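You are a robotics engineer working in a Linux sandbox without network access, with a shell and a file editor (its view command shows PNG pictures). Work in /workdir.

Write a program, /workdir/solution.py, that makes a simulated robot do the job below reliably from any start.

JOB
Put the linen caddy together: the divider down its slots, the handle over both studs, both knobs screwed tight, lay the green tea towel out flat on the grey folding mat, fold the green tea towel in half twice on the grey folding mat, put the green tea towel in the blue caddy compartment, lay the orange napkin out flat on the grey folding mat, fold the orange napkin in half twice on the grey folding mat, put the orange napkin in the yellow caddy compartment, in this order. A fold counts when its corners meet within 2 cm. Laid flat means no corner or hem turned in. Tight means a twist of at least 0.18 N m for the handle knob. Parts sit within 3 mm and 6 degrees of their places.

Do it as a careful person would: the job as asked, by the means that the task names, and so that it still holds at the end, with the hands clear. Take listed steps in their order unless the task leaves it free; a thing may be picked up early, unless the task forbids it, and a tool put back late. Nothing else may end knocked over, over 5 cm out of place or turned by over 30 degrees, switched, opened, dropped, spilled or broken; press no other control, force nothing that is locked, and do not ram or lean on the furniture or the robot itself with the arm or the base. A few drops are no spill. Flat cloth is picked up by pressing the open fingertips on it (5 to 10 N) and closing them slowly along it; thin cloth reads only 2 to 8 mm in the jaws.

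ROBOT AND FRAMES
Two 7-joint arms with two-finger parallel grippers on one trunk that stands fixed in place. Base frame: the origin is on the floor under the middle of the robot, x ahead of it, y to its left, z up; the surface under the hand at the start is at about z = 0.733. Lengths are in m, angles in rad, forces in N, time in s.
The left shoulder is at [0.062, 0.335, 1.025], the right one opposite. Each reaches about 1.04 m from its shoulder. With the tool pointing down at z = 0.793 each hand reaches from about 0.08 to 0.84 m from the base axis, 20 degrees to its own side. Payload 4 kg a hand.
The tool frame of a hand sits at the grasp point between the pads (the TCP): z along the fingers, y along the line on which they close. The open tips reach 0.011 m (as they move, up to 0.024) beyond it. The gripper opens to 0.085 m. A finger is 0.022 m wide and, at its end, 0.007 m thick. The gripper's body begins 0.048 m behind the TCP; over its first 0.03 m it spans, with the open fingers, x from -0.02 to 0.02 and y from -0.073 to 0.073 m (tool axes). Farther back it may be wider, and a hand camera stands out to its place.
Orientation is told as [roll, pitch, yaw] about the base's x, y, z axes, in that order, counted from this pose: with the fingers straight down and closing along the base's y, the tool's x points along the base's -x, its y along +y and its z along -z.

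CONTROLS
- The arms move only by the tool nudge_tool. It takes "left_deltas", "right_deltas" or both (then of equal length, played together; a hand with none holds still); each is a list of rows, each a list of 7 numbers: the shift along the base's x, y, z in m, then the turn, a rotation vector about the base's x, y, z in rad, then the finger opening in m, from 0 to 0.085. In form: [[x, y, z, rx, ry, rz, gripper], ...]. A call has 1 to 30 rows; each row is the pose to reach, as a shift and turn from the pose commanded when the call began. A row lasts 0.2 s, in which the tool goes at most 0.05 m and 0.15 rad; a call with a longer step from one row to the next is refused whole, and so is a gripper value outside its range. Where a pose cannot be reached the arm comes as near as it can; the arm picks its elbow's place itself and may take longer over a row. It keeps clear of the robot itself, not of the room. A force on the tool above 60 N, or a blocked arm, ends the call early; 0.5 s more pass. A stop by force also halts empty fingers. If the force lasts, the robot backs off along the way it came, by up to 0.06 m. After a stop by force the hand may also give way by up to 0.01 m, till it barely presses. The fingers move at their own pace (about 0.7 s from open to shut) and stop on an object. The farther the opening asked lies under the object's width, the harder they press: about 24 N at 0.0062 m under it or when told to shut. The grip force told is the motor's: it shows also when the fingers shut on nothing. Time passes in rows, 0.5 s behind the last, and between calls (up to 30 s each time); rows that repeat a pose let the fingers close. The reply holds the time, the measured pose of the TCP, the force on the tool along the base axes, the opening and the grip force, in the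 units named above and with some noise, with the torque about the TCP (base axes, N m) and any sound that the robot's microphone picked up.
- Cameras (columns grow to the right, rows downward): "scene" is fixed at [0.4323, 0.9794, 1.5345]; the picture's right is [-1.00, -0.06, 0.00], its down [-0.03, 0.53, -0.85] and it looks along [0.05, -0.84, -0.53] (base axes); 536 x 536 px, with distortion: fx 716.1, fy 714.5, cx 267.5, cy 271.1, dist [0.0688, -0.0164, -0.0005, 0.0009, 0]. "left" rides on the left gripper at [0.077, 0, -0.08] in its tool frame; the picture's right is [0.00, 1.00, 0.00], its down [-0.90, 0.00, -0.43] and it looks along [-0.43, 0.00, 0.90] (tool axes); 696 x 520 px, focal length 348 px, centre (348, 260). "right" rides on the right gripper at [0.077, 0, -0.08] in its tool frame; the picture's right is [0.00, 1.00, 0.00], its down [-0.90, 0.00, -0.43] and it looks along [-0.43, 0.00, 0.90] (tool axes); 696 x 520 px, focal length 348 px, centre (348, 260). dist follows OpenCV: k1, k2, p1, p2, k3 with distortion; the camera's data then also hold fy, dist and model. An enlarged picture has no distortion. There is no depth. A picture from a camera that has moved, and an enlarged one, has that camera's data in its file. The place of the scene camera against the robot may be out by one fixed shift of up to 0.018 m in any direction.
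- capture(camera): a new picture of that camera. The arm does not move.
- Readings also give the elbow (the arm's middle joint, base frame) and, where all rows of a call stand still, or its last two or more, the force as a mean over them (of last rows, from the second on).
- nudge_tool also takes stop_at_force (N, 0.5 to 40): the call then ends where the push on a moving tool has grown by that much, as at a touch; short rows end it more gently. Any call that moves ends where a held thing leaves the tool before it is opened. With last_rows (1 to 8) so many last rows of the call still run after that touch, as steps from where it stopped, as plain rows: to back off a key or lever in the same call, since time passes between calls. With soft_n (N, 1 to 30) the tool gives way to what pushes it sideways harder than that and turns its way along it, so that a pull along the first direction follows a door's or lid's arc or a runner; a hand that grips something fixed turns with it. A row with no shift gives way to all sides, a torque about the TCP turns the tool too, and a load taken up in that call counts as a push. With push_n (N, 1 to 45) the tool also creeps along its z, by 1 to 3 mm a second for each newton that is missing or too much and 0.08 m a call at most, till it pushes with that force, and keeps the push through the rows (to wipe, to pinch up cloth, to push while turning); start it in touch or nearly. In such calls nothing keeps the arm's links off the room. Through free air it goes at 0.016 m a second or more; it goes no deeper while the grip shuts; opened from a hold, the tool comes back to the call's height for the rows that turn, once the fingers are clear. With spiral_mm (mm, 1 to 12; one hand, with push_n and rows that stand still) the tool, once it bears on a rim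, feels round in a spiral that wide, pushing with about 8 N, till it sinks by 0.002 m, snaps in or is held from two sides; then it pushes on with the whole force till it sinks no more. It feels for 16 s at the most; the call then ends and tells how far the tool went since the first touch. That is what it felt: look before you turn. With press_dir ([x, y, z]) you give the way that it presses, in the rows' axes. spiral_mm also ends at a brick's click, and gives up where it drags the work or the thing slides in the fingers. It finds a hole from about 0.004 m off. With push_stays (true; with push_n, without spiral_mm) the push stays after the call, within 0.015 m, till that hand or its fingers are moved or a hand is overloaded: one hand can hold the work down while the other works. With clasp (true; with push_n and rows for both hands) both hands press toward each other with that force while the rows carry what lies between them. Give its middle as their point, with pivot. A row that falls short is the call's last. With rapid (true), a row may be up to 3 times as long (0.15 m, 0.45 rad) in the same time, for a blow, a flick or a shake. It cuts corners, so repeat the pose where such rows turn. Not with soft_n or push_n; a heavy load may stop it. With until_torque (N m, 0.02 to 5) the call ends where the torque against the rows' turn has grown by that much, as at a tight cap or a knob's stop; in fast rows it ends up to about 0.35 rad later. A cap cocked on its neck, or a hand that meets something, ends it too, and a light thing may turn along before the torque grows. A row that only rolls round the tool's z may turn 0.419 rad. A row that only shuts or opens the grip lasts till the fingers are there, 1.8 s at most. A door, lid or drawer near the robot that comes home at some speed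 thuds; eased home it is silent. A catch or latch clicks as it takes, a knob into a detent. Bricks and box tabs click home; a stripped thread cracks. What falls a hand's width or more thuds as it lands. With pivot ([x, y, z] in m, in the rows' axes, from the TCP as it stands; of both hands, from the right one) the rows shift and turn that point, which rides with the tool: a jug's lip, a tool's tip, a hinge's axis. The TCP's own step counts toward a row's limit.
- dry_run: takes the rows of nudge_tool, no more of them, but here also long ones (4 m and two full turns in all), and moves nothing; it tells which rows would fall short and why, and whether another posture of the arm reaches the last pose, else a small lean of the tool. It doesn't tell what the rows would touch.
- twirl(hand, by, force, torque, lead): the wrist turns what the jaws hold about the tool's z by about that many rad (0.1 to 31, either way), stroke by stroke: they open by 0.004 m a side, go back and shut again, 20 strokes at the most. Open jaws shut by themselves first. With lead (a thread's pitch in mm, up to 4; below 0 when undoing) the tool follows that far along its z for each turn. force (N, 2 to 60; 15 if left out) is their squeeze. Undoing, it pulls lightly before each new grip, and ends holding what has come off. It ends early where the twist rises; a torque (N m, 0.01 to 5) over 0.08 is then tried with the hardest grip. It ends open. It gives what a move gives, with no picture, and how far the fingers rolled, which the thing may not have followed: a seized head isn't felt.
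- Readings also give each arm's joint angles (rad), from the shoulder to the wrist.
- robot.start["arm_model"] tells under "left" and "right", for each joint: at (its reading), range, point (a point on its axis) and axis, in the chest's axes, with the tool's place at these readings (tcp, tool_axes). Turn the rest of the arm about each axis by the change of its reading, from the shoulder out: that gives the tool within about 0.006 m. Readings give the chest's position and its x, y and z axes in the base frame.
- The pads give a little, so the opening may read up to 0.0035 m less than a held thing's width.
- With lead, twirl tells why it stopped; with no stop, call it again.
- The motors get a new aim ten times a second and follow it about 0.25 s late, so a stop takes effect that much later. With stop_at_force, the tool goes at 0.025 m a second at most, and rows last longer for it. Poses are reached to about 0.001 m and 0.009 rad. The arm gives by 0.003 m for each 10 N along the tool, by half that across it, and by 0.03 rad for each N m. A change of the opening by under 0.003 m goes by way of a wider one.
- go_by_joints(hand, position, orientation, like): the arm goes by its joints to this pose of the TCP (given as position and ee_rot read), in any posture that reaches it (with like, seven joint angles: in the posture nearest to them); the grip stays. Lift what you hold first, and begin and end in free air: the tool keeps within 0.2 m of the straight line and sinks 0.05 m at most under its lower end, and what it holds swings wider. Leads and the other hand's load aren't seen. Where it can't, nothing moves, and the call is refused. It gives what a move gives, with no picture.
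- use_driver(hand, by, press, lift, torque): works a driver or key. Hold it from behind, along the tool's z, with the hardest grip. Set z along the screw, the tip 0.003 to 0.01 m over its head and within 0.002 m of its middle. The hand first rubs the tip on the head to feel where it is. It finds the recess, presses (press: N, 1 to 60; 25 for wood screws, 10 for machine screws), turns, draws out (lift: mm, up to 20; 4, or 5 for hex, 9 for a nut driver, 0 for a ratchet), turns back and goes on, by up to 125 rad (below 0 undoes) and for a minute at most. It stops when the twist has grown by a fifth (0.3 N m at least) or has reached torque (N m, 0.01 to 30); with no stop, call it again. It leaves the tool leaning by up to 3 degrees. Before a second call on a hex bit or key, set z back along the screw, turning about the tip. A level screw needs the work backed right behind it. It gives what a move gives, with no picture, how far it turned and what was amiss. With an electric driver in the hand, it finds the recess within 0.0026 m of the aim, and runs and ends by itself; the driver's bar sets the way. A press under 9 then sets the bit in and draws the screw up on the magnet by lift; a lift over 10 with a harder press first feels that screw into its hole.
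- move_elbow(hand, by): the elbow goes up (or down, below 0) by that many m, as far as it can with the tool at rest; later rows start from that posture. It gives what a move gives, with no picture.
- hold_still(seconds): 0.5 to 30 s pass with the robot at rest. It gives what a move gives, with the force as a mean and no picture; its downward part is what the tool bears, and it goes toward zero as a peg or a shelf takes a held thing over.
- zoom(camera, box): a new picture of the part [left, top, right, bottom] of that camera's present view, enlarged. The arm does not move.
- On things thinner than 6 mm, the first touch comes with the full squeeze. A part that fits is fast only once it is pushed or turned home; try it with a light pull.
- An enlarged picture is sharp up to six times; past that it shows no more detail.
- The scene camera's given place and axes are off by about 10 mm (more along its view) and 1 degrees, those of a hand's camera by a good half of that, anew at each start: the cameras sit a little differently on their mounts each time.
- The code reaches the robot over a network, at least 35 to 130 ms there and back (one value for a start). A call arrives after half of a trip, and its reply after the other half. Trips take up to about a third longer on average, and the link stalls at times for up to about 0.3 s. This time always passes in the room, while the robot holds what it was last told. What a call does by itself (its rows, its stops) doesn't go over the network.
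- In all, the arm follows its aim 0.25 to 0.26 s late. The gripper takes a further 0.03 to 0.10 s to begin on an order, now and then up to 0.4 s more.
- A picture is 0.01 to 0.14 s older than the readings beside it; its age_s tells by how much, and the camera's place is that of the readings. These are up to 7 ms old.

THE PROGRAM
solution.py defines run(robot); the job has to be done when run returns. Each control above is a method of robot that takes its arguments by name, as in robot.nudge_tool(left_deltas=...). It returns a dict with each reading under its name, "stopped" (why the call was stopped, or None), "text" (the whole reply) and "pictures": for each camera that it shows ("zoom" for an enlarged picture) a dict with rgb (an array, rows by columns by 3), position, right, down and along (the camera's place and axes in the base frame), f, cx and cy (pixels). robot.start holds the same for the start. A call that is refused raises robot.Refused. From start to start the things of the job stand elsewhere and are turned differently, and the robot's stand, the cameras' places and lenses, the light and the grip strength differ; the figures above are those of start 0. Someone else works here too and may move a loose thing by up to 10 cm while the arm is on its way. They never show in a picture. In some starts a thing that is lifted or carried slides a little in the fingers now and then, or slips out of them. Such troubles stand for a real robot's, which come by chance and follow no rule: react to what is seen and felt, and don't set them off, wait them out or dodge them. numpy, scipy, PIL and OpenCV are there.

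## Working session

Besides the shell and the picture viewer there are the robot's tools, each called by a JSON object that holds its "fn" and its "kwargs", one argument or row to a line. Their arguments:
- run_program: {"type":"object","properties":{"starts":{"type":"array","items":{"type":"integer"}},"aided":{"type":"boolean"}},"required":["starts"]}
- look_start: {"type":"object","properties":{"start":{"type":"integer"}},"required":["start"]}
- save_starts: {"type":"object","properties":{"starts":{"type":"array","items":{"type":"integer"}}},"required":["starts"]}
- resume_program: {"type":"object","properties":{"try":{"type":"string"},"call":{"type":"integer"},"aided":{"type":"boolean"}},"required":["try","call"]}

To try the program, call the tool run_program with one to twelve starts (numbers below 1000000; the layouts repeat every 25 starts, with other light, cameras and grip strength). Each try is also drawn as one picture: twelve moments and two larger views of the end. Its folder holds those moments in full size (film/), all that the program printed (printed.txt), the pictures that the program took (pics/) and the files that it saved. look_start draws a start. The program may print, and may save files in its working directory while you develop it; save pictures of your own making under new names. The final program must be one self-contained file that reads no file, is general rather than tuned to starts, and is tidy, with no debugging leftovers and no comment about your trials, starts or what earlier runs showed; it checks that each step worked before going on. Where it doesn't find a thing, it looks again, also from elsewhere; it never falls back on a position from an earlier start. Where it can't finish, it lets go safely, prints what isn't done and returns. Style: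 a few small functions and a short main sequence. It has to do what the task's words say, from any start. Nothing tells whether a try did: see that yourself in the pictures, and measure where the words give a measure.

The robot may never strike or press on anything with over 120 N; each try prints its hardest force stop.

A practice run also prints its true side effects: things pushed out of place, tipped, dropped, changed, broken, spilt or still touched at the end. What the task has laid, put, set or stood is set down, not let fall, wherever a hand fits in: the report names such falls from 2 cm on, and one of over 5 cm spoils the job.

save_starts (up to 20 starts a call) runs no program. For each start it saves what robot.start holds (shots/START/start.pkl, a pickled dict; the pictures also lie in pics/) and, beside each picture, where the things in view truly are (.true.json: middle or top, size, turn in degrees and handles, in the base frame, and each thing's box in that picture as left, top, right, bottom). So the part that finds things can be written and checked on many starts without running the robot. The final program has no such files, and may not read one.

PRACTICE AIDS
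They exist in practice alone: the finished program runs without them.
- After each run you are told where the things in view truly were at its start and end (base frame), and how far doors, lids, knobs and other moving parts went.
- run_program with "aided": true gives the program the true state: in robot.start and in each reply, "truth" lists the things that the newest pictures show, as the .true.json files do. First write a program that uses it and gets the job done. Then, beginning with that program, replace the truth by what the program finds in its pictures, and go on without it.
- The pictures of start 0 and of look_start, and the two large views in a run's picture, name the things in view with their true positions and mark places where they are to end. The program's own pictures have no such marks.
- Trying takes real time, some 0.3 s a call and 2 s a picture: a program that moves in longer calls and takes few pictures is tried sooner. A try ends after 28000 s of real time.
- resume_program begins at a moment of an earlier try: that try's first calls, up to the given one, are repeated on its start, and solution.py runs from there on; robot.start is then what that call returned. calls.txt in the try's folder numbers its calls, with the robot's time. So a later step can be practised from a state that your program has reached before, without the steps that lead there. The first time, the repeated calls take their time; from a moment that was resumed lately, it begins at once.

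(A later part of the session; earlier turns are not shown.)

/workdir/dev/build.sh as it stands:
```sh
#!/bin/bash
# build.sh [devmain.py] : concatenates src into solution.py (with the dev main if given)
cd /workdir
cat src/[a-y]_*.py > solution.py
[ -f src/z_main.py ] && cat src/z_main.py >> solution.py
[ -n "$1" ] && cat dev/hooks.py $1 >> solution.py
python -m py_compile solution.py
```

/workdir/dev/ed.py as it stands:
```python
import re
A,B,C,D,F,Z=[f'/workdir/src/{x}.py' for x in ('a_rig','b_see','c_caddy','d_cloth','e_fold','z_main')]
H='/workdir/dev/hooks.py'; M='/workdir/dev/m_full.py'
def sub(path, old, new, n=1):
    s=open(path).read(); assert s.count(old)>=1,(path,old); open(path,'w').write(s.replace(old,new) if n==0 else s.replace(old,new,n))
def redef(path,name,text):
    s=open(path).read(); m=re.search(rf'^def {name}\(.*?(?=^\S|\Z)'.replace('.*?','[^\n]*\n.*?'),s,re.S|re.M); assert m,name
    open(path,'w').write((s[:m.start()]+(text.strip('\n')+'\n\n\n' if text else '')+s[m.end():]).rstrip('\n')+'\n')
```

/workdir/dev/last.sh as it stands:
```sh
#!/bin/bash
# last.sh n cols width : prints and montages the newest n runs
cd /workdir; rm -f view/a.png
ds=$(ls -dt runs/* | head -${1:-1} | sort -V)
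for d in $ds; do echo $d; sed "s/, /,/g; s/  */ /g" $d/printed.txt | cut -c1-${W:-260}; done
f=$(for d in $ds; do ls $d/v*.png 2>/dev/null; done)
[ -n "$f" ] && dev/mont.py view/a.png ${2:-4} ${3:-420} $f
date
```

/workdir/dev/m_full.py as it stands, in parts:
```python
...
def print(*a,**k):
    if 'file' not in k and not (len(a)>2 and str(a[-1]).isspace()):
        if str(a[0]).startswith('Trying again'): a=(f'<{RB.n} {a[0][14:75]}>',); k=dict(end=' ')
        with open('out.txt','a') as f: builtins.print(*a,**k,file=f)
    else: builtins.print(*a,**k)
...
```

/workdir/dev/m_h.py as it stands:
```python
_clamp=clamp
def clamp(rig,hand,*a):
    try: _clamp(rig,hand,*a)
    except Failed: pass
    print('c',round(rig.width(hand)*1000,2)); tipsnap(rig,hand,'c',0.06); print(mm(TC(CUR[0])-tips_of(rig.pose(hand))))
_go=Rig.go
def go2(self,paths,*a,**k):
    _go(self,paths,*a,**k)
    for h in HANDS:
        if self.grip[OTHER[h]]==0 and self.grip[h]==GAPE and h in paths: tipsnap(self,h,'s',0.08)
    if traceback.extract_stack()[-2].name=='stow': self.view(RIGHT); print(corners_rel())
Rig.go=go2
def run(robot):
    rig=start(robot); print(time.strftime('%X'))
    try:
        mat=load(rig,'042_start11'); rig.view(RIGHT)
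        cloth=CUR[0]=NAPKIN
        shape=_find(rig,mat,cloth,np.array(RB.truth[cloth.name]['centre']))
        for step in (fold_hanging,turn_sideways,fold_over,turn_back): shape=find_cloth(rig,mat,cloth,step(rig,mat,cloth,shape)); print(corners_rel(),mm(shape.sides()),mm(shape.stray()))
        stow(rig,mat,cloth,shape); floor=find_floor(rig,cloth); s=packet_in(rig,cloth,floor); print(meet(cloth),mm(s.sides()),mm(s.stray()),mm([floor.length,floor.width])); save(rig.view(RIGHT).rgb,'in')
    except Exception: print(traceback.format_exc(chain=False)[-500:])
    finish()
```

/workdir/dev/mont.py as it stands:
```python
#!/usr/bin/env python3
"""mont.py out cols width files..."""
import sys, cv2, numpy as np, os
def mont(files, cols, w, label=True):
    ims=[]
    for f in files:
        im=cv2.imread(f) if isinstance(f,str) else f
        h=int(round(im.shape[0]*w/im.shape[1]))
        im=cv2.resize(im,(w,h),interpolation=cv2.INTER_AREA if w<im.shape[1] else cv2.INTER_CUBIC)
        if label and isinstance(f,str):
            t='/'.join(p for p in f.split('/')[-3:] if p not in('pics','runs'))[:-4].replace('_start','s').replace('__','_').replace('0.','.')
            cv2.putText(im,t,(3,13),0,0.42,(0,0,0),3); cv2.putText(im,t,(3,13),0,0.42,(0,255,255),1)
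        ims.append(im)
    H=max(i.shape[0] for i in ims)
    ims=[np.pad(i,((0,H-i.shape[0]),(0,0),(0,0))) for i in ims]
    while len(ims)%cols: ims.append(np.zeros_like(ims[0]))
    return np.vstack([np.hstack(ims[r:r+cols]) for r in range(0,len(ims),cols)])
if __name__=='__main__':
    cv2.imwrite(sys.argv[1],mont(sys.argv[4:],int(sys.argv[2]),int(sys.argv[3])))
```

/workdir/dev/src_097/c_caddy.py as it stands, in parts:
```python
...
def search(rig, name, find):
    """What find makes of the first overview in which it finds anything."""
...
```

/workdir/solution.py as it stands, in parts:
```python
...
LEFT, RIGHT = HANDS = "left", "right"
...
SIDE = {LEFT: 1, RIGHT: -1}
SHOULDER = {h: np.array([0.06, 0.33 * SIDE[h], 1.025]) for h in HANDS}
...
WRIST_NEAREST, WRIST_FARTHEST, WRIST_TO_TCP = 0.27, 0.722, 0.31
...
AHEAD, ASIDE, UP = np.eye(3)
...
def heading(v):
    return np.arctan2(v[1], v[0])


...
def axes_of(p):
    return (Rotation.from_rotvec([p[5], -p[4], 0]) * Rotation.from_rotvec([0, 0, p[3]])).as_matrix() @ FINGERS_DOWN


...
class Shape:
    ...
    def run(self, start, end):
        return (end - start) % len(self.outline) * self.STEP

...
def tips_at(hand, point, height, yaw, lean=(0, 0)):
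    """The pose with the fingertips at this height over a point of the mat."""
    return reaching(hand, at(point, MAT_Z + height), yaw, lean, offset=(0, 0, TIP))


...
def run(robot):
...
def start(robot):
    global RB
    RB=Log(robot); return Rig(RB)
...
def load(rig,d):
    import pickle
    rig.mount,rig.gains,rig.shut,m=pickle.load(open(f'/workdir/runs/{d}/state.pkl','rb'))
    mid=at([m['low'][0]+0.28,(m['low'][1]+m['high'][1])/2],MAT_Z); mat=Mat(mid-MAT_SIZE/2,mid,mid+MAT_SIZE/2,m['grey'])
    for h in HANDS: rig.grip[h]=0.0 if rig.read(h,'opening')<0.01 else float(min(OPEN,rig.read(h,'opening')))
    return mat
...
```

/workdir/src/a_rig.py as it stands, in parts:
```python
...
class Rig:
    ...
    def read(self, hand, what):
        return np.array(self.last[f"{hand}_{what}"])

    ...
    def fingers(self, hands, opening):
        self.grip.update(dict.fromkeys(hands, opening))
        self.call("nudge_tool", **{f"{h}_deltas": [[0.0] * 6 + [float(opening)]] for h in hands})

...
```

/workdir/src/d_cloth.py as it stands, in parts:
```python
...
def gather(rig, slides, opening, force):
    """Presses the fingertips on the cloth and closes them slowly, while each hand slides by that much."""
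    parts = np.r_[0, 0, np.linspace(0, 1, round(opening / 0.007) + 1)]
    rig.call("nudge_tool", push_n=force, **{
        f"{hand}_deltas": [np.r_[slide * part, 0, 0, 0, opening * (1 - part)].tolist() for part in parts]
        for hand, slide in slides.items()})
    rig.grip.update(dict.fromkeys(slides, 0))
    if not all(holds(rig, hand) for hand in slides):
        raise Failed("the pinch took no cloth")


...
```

{"fn": "resume_program", "kwargs": {
  "try": "042_start11",
  "call": 329,
  "aided": true
}}

```text
start 11: the program ran to its end; ended at 766 s after 12 calls; force stops 0; side effects: orange napkin is still touched; picture: runs/108_start11/film.png
truly, at the start (base frame, m): caddy divider middle [0.327, -0.205, 0.761], turned 87.0 degrees; caddy handle middle [0.584, -0.222, 0.741], turned 6.0 degrees; handle knob middle [0.362, -0.456, 0.744], turned 138.0 degrees; handle knob middle [0.505, -0.376, 0.744], turned 36.0 degrees; green tea towel middle [0.294, 0.027, 0.747], its own corners [[0.287, 0.116, 0.731], [0.251, 0.057, 0.733], [0.389, -0.057, 0.734], [0.313, 0.005, 0.781]], 26% lying open; grey folding mat top [0.5, -0.285, 0.733], turned -90.0 degrees; blue caddy compartment top [0.378, -0.645, 0.736], turned -90.0 degrees; orange napkin middle [0.58, 0.085, 0.746], its own corners [[0.623, 0.095, 0.732], [0.668, 0.046, 0.734], [0.582, -0.029, 0.731], [0.518, 0.2, 0.732]], 31% lying open; yellow caddy compartment top [0.621, -0.645, 0.736], turned -90.0 degrees; linen caddy middle [0.49, -0.645, 0.805], turned -90.0 degrees; fountain tower middle [0.44, 0.278, 0.797], turned -90.0 degrees; fountain auger middle [0.535, 0.297, 0.819], turned -90.0 degrees; small tier middle [0.325, 0.293, 0.743], turned -90.0 degrees
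truly, at the end (base frame, m): caddy divider middle [0.51, -0.646, 0.764], turned 90.0 degrees; caddy handle middle [0.51, -0.645, 0.858], turned 90.0 degrees; handle knob middle [0.51, -0.762, 0.883], turned 138.0 degrees; handle knob middle [0.51, -0.528, 0.883], turned 36.0 degrees; green tea towel middle [0.363, -0.644, 0.747], its own corners [[0.303, -0.749, 0.737], [0.275, -0.54, 0.75], [0.256, -0.543, 0.771], [0.269, -0.743, 0.751]], 32% lying open; grey folding mat top [0.5, -0.285, 0.733], turned -90.0 degrees; blue caddy compartment top [0.378, -0.644, 0.736], turned -90.0 degrees; orange napkin middle [0.531, -0.243, 0.743], its own corners [[0.659, -0.094, 0.741], [0.393, -0.095, 0.734], [0.418, -0.408, 0.735], [0.65, -0.396, 0.741]], 81% lying open; yellow caddy compartment top [0.621, -0.645, 0.736], turned -90.0 degrees; linen caddy middle [0.49, -0.644, 0.805], turned -90.0 degrees; fountain tower middle [0.44, 0.278, 0.797], turned -90.0 degrees; fountain auger middle [0.535, 0.297, 0.819], turned -90.0 degrees; peg stand middle [0.535, 0.297, 0.741], turned -90.0 degrees; small tier middle [0.325, 0.293, 0.743], turned -90.0 degrees
```

```bash
cd /workdir; dev/last.sh 1 5 340
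```

```text
runs/108_start11
23:31:35
l6.6 r1.8 g.go({hand: shifted(poses[hand],0.06 * UP) for hand in HANDS},speed=0.1)
 ~~~~~~^^^^^^^^^^^^^^^^^^^^^^^^^^^^^^^^^^^^^^^^^^^^^^^^^^^^^^^^^^^^^^^^^^^^^^
 File "solution.py",line 1351,in go2
 _go(self,paths,*a,**k)
 ~~~^^^^^^^^^^^^^^^^^^^
 File "solution.py",line 182,in go
 raise Failed(f"a move was cut short ({self.last['stopped']})")
<run_path>.Failed: a move was cut short (stopped in row 3 (left hand): the held thing left the tool; the commanded pose is now the measured one)

29 s 
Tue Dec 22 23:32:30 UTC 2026
```

View /workdir/view/a.png

```text
The path /workdir/view/a.png does not exist. Please provide a valid path.
```

```bash
cd /workdir; for r in 108 107 106 105 103; do grep -A1 "push_n': 8" runs/${r}_start11/log.txt | grep -oE " o0[.0-9]* g[.0-9]*" | tr -d '\n'; echo; done; echo; cat runs/098_*/log.txt | grep -E "push_n': (6|8),'(left|right)_deltas': (8|9)" | grep -oE " o-?0[.0-9]* g[-.0-9]*" | awk '{o=substr($1,2)*1000; g=substr($2,2); k=int(o); n[k]++; s[k]+=g; if(g+0<15) l[k]++} END{for(k=0;k<15;k++) if(n[k]) print k,n[k],s[k]/n[k],l[k]+0}'
```

```text
 o0.0067 g4.4 o0.0018 g29.0 o0.0002 g22.0 o0.0018 g28.7
 o0.0052 g3.8 o0.0021 g29.6 o0.0018 g30.3 o0.0021 g29.6
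 o0.0051 g4.1 o0.0017 g28.2 o0.0023 g29.5 o0.0017 g28.3
 o0.0073 g3.0 o0.0022 g30.1 o0.0018 g29.2 o0.0022 g29.8
 o0.0061 g3.2 o0.002 g29.7 o0.0018 g29.9 o0.002 g30.5

0 38 19.6526 10
1 184 28.663 14
2 215 28.6721 23
3 43 22.1605 17
4 22 8.46364 18
5 29 7.2069 25
6 28 6.62857 26
7 20 7.23 19
8 4 9.25 3
9 1 21.5 0
10 2 20.9 0
11 1 25.5 0
```

```bash
cd /workdir; python - <<'E'
import sys,re; sys.path.insert(0,'dev')
from ed import *
sub(D,"    rig.grip.update(dict.fromkeys(slides, 0))\n","    rig.fingers(slides, 0)\n")
E
dev/build.sh dev/m_h.py
```

```text
(no output)
```

{"fn": "resume_program", "kwargs": {
  "try": "042_start11",
  "call": 329,
  "aided": true
}}

```text
start 11: the program ran to its end; ended at 969 s after 118 calls; force stops 0; side effects: none; picture: runs/109_start11/film.png
truly, at the start (base frame, m): caddy divider middle [0.327, -0.205, 0.761], turned 87.0 degrees; caddy handle middle [0.584, -0.222, 0.741], turned 6.0 degrees; handle knob middle [0.362, -0.456, 0.744], turned 138.0 degrees; handle knob middle [0.505, -0.376, 0.744], turned 36.0 degrees; green tea towel middle [0.294, 0.027, 0.747], its own corners [[0.287, 0.116, 0.731], [0.251, 0.057, 0.733], [0.389, -0.057, 0.734], [0.313, 0.005, 0.781]], 26% lying open; grey folding mat top [0.5, -0.285, 0.733], turned -90.0 degrees; blue caddy compartment top [0.378, -0.645, 0.736], turned -90.0 degrees; orange napkin middle [0.58, 0.085, 0.746], its own corners [[0.623, 0.095, 0.732], [0.668, 0.046, 0.734], [0.582, -0.029, 0.731], [0.518, 0.2, 0.732]], 31% lying open; yellow caddy compartment top [0.621, -0.645, 0.736], turned -90.0 degrees; linen caddy middle [0.49, -0.645, 0.805], turned -90.0 degrees; fountain tower middle [0.44, 0.278, 0.797], turned -90.0 degrees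; fountain auger middle [0.535, 0.297, 0.819], turned -90.0 degrees; small tier middle [0.325, 0.293, 0.743], turned -90.0 degrees
truly, at the end (base frame, m): caddy divider middle [0.51, -0.646, 0.764], turned 90.0 degrees; caddy handle middle [0.51, -0.645, 0.858], turned 90.0 degrees; handle knob middle [0.51, -0.762, 0.883], turned 138.0 degrees; handle knob middle [0.51, -0.528, 0.883], turned 36.0 degrees; green tea towel middle [0.363, -0.644, 0.747], its own corners [[0.303, -0.749, 0.737], [0.275, -0.54, 0.75], [0.256, -0.543, 0.771], [0.269, -0.743, 0.751]], 32% lying open; grey folding mat top [0.5, -0.285, 0.733], turned -90.0 degrees; blue caddy compartment top [0.378, -0.644, 0.736], turned -90.0 degrees; orange napkin middle [0.646, -0.54, 0.755], its own corners [[0.584, -0.446, 0.735], [0.58, -0.442, 0.737], [0.595, -0.443, 0.74], [0.676, -0.616, 0.737]], 29% lying open; yellow caddy compartment top [0.621, -0.645, 0.736], turned -90.0 degrees; linen caddy middle [0.49, -0.644, 0.805], turned -90.0 degrees; fountain base middle [0.44, 0.533, 0.772], turned -90.0 degrees; fountain tower middle [0.44, 0.278, 0.797], turned -90.0 degrees; fountain crown middle [0.3, 0.398, 0.742], turned -90.0 degrees; tier spacer middle [0.29, 0.492, 0.738], turned -90.0 degrees; medium tier middle [0.425, 0.383, 0.743], turned -90.0 degrees; fountain auger middle [0.535, 0.297, 0.819], turned -90.0 degrees
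```

```bash
cd /workdir; dev/last.sh 1 5 340; grep -A2 "push_n': 8" runs/109_start11/log.txt | grep -oE "t=[0-9.]*| o0[.0-9]* g[.0-9]*" | tr -d '\n'
```

```text
runs/109_start11
23:32:55
l2.1 r1.9 |0@21 o50_m4,5 [[-3,3,1],[-5,-313,0],[-7,-310,-3]] [314,156,317,157] 8
|1@28 o51_m4,5 [[3,3,1],[-310,-25,0],[-307,-23,-3]] [155,319,156,312] 6
r5.3 c 1.6
[[283,63,-10],[285,67,-9],[-24,14,11],[8,33,-7]]
|7@62 o26 [[0,4,1],[4,-2,4],[-144,-131,2]] [160,174,154,150] 15
|8@69 o26 [[-4,1,1],[4,2,4],[81,-188,-2]] [150,159,171,157] 13
l0.0 Trying again: the pinch took no cloth.
l1.1 [[-5,-1,2],[-1,5,2],[156,-82,7]]
c 1.6
[[-109,24,-10],[-115,23,-8],[-109,28,-7],[50,-54,-8]]
[[-5,0,1],[9,8,2],[202,-71,-2]]
[[-4,4,2],[12,2,5],[91,-175,2]]
[OOR 110r 21] [[-4,4,2],[11,3,5],[92,-170,2]]
[OOR 112r 22] [OOR 114r 23] [OOR 116r 36] [104,69,101,149] 14 [206,198]
352 s 
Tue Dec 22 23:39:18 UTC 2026
t=759.9 o0.0022 g28.1 o0.0019 g26.1t=760.8 o0.0022 g28.0 o0.0019 g26.7t=762.0 o0.0022 g28.6 o0.0019 g26.3
```

View /workdir/view/a.png

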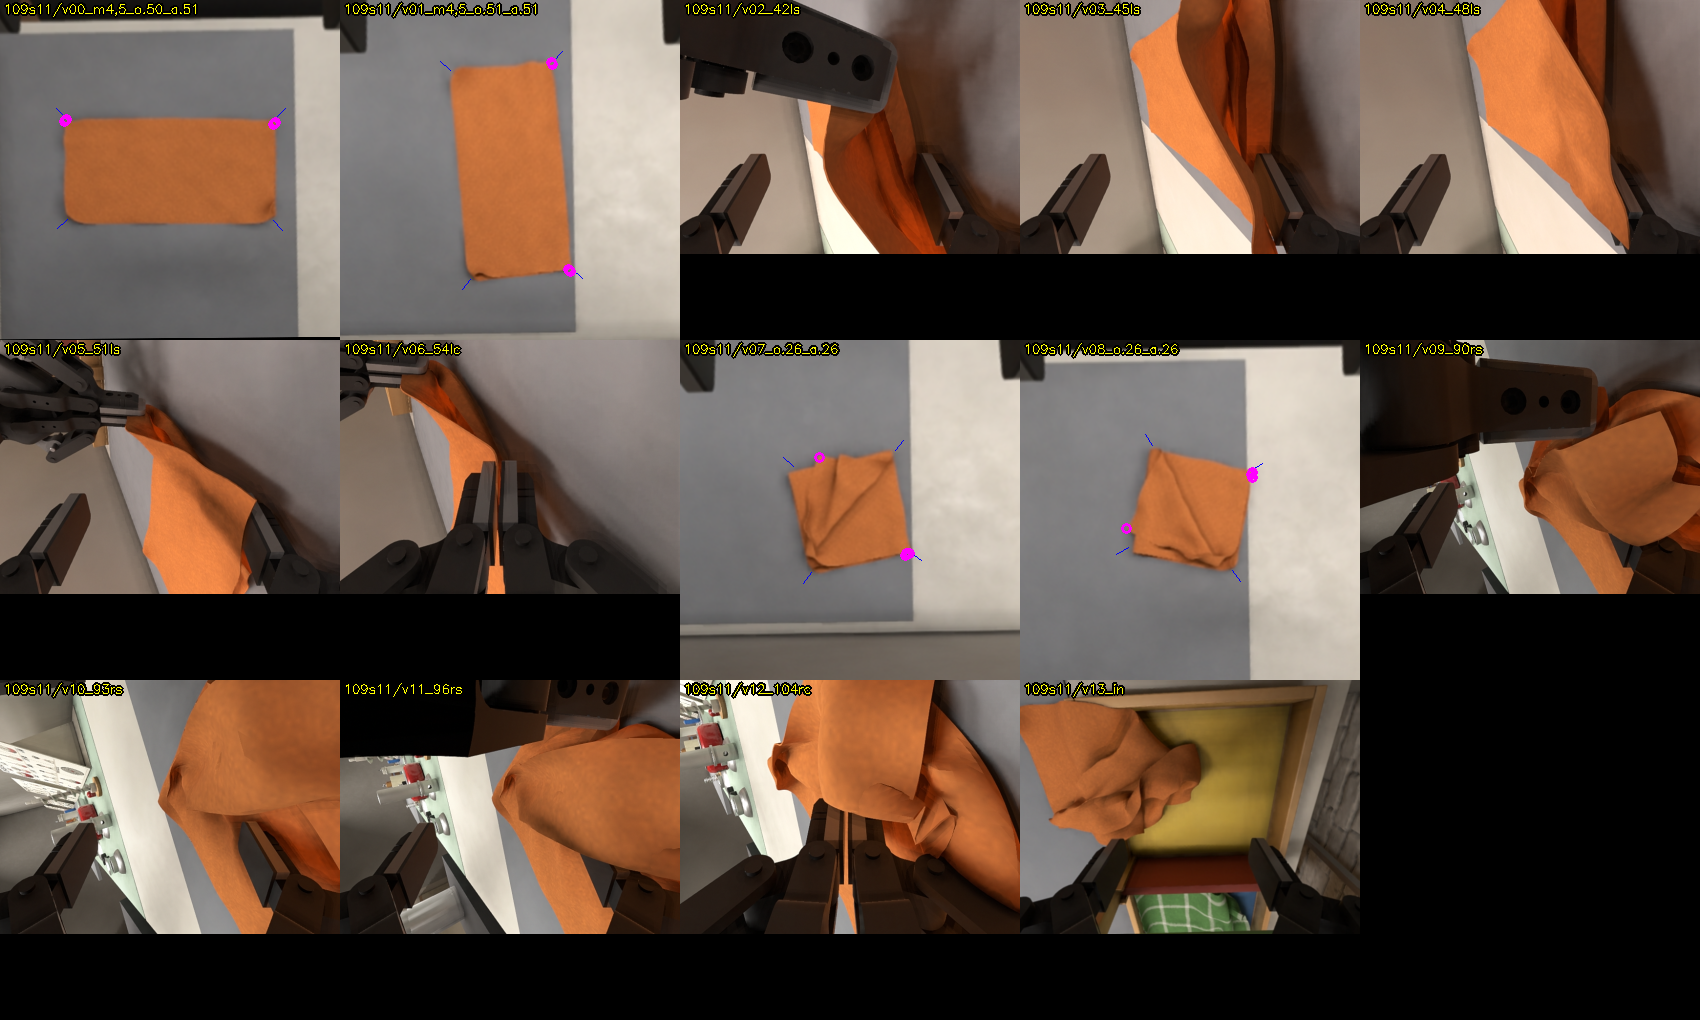

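```bash
cd /workdir; cat > dev/t_sc.py <<'E'
import re,glob,sys
for f in sorted(sum((glob.glob(f'runs/{r}_*/log.txt') for r in sys.argv[1:]),[])):
    L=open(f).read().splitlines(); last=None;g=None
    for l in L:
        m=re.search(r"\| R p\S+ r\S+ F\S+ M(\S+) o(\S+) g(\S+)",l)
        if m and "push_n': 6" in l: g=m.groups()
        if m: last=m.group(2)
        m=re.search(r"\{'left_deltas': 8\} \| L p\S+ r\[-1.0\S+ F\S+ M\S+ o(0.00\S+) g(\S+)",l)
        if m: print(f[5:-8],l.split()[0],'gather',g,'helper',last,'clamp',m.groups())
E
python dev/t_sc.py 098 100 103 105 106 107 109; dev/mont.py view/a.png 3 600 runs/109_start11/v02*.png runs/106_start11/v03*.png runs/105_start11/v03*.png runs/109_start11/v06*.png runs/106_start11/v07*.png runs/107_start11/v02*.png
```

```text
098_start100 239 gather ('[0.0,0.0,0.01]', '0.0017', '43.8') helper 0.0017 clamp ('0.0014', '44.3')
098_start100 550 gather ('[-0.04,0.06,0.02]', '0.0037', '43.7') helper 0.0037 clamp ('0.0014', '44.0')
098_start100 596 gather ('[-0.04,0.02,-0.02]', '0.0039', '9.0') helper 0.0036 clamp ('0.0016', '43.6')
098_start103 475 gather ('[0.05,0.04,0.02]', '0.0019', '9.8') helper 0.0019 clamp ('0.0023', '37.0')
098_start103 696 gather ('[0.03,0.01,0.02]', '0.0016', '36.7') helper 0.0016 clamp ('0.0024', '36.6')
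098_start107 446 gather ('[0.03,0.0,0.02]', '0.0019', '19.9') helper 0.0019 clamp ('0.0021', '19.6')
098_start107 606 gather ('[0.05,0.04,0.03]', '0.0029', '20.0') helper 0.0026 clamp ('0.0026', '19.8')
098_start107 841 gather ('[0.01,0.01,0.03]', '0.0014', '19.5') helper 0.0014 clamp ('0.0021', '19.5')
098_start109 459 gather ('[-0.01,-0.05,-0.05]', '0.0058', '20.0') helper 0.0058 clamp ('0.0025', '32.3')
098_start109 619 gather ('[0.03,0.01,0.0]', '0.0014', '33.4') helper 0.0014 clamp ('0.0018', '32.8')
098_start109 640 gather ('[0.02,0.01,0.0]', '0.0022', '32.8') helper 0.0022 clamp ('0.002', '32.7')
098_start111 717 gather ('[0.03,0.0,0.05]', '0.0039', '31.8') helper 0.0039 clamp ('0.0013', '31.5')
098_start111 738 gather ('[0.03,-0.04,0.01]', '0.0046', '13.9') helper 0.0042 clamp ('0.0021', '31.9')
098_start113 548 gather ('[0.06,0.02,-0.01]', '0.002', '25.4') helper 0.002 clamp ('0.0033', '26.0')
098_start113 843 gather ('[0.04,-0.01,0.0]', '0.0015', '25.6') helper 0.0015 clamp ('0.0019', '25.6')
098_start115 627 gather ('[0.01,0.03,0.03]', '0.0075', '7.9') helper 0.0068 clamp ('0.0026', '44.4')
098_start118 274 gather ('[0.03,-0.01,0.0]', '0.002', '21.8') helper 0.002 clamp ('0.0027', '21.7')
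098_start118 579 gather ('[0.02,0.01,0.03]', '0.0023', '20.3') helper 0.0019 clamp ('0.0004', '17.9')
098_start118 600 gather ('[0.0,0.01,-0.03]', '0.006', '3.5') helper 0.0017 clamp ('0.0016', '22.1')
098_start118 767 gather ('[0.04,0.05,-0.02]', '0.0018', '21.5') helper 0.0018 clamp ('0.0017', '21.3')
098_start120 506 gather ('[0.07,0.02,0.02]', '0.0063', '10.3') helper 0.0063 clamp ('0.0022', '41.1')
098_start120 833 gather ('[-0.01,0.0,-0.05]', '0.0028', '40.5') helper 0.0028 clamp ('0.002', '40.4')
098_start124 240 gather ('[0.03,-0.01,0.02]', '0.0108', '22.8') helper 0.0108 clamp ('0.0027', '5.8')
100_start11 43 gather ('[0.0,0.04,0.02]', '0.0015', '24.7') helper 0.0015 clamp ('0.0016', '29.7')
103_start11 43 gather ('[0.03,0.02,0.01]', '0.0069', '3.7') helper 0.0014 clamp ('0.0016', '30.1')
105_start11 53 gather ('[0.02,0.03,0.06]', '0.002', '10.5') helper 0.0018 clamp ('0.0014', '29.6')
106_start11 52 gather ('[0.01,-0.03,0.06]', '0.0017', '29.7') helper 0.0017 clamp ('0.0018', '29.6')
107_start11 42 gather ('[0.03,0.0,0.02]', '0.0017', '10.8') helper 0.002 clamp ('0.0016', '29.4')
109_start11 52 gather ('[0.03,-0.03,0.02]', '0.0053', '3.4') helper 0.0015 clamp ('0.0017', '29.6')
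```

View /workdir/view/a.png

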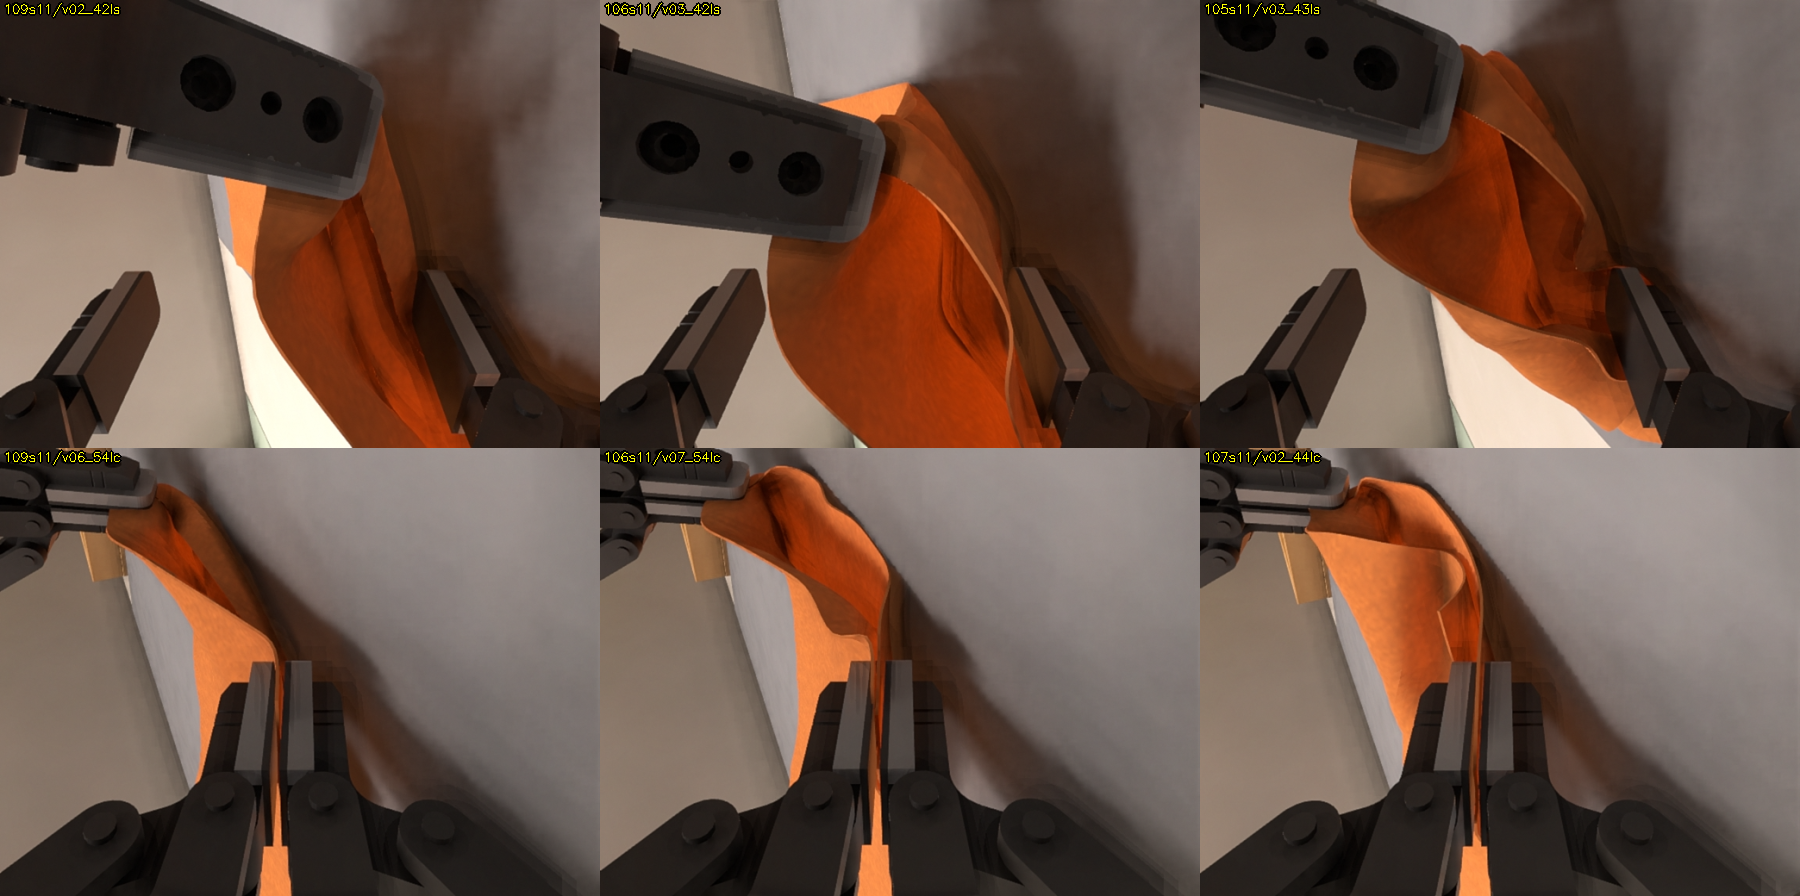

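```bash
cd /workdir; grep -E "r\[(0\.9|1\.0)" runs/107_start11/log.txt | cut -c1-200 | head -4; python - <<'E'
import pickle,glob,numpy as np
from scipy.spatial.transform import Rotation as R
from scipy.optimize import least_squares
import subprocess; subprocess.run('dev/build.sh')
from solution import *
s=pickle.load(open(sorted(glob.glob('shots/*/start.pkl'))[0],'rb')); m=s['arm_model']['right']
print(m.keys()); J=m['joints']; print([j['range'] for j in J])
open('dev/ik.py','w').write('''
import pickle,glob,numpy as np
from scipy.spatial.transform import Rotation as R
from scipy.optimize import least_squares
from solution import *
S=pickle.load(open(sorted(glob.glob('/workdir/shots/*/start.pkl'))[0],'rb'))
def fk(h,q):
    m=S['arm_model'][h]; p=np.array(m['tcp']); A=np.array(m['tool_axes']).T
    for j,a in list(zip(m['joints'],q))[::-1]:
        r=R.from_rotvec(np.array(j['axis'])*(a-j['at'])).as_matrix(); p=r@(p-j['point'])+j['point']; A=r@A
    return p+S['chest position'],A
def ik(h,p,q0=None):
    way=heading(p[:3]-WRIST_TO_TCP*axes_of(p)[:,2]-SHOULDER[h])
    if q0 is None: q0=np.array([-SIDE[h]*way,0.6,0,1.7,0,0.5,SIDE[h]*(way+np.pi-p[3])])
    def f(q):
        x,A=fk(h,q); return np.r_[x-p[:3],0.2*R.from_matrix(A@axes_of(p).T).as_rotvec(),0.003*q[2]]
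    r=least_squares(f,q0); return r.x,np.abs(r.fun[:6]).max()
''')
import sys; sys.path.insert(0,'dev'); from ik import *
np.set_printoptions(precision=2,suppress=True)
for y in (-0.21,-0.26):
  for x in (0.4,0.67):
    for lean in (0,0.6):
        print(x,y,lean,*ik(RIGHT,tips_at(RIGHT,np.array([x,y,0]),0.02,np.pi,lean*ASIDE)))
E
```

```text
46 t=852.1 (15.2s) nudge_tool {'left_deltas': 24,'right_deltas': 24} | L p[0.6618,-0.0794,0.7597] r[1.079,-0.003,2.969] F[-0.3,-4.5,0.3] M[-0.06,-0.04,-0.02] o0.0016 g29.3 q7=-2.531 | R p[0.6754,-0.23
47 t=853.4 (2.6s) nudge_tool {'left_deltas': 3,'right_deltas': 3} | L p[0.6613,-0.0825,0.7697] r[1.077,-0.003,2.971] F[0.4,-1.1,0.0] M[0.02,0.0,0.0] o0.0236 g0.1 q7=-2.539 | R p[0.6753,-0.233,0.7645] 
48 t=855.4 (3.4s) nudge_tool {'left_deltas': 7,'right_deltas': 7} | L p[0.6608,-0.0422,0.8324] r[1.077,-0.001,2.973] F[-0.5,-0.4,-1.1] M[-0.02,0.0,0.0] o0.0236 g0.0 q7=-2.538 | R p[0.6757,-0.2333,0.82
dict_keys(['at', 'range', 'point', 'axis', 'slides', 'tcp', 'tool_axes'])Traceback (most recent call last):
  File "<stdin>", line 7, in <module>
KeyError: 'joints'
```

```bash
cd /workdir; cat > dev/ik.py <<'E'
import pickle,glob,numpy as np,sys
sys.path.insert(0,'/workdir')
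from scipy.spatial.transform import Rotation as R
from solution import *
S=pickle.load(open(sorted(glob.glob('/workdir/shots/*/start.pkl'))[0],'rb'))
np.set_printoptions(precision=2,suppress=True)
def fk(h,q):
    m=S['arm_model'][h]; p=np.array(m['tcp']); A=np.array(m['tool_axes']).T
    for i in range(6,-1,-1):
        r=R.from_rotvec(np.array(m['axis'][i])*(q[i]-m['at'][i])).as_matrix(); p=r@(p-m['point'][i])+m['point'][i]; A=r@A
    return p+S['chest position'],A
def ik(h,p,q0=None):
    way=heading(p[:3]-WRIST_TO_TCP*axes_of(p)[:,2]-SHOULDER[h])
    if q0 is None: q0=np.array([-SIDE[h]*way,0.6,0,1.7,0,0.5,SIDE[h]*(way+np.pi-p[3])])
    def f(q):
        x,A=fk(h,q); return np.r_[x-p[:3],0.2*R.from_matrix(A@axes_of(p).T).as_rotvec(),0.003*q[2]]
    r=least_squares(f,q0); return r.x,round(np.abs(r.fun[:6]).max(),4)
E
python - <<'E'
import sys; sys.path.insert(0,'/workdir/dev'); from ik import *
print(S['arm_model']['right']['range'])
for y in (-0.21,-0.26):
  for x in (0.4,0.67):
    for lean in (0,0.6):
        print(x,y,lean,*ik(RIGHT,tips_at(RIGHT,np.array([x,y,0]),0.02,np.pi,lean*ASIDE)))
E
```

```text
[[-3.05433, 3.05433], [-2.19911, 2.19911], [-3.05433, 3.05433], [0.03491, 2.53073], [-3.05433, 3.05433], [-2.04204, 2.04204], [-3.05433, 3.05433]]
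0.4 -0.21 0 [ 0.34  0.59  0.    2.14  0.    0.41 -0.34] 0.0
0.4 -0.21 0.6 [-0.2   0.74 -0.    2.2  -1.11  0.67  1.25] 0.0
0.67 -0.21 0 [ 0.19  1.    0.    1.13  0.    1.01 -0.19] 0.0
0.67 -0.21 0.6 [-0.11  1.07 -0.    1.18 -0.69  1.08  0.51] 0.0
0.4 -0.26 0 [ 0.2   0.58  0.    2.18  0.    0.38 -0.2 ] 0.0
0.4 -0.26 0.6 [-0.34  0.75 -0.    2.16 -0.96  0.71  1.23] 0.0
0.67 -0.26 0 [ 0.11  0.99 -0.    1.16  0.    0.99 -0.11] 0.0
0.67 -0.26 0.6 [-0.19  1.09  0.    1.14 -0.66  1.14  0.55] 0.0
```

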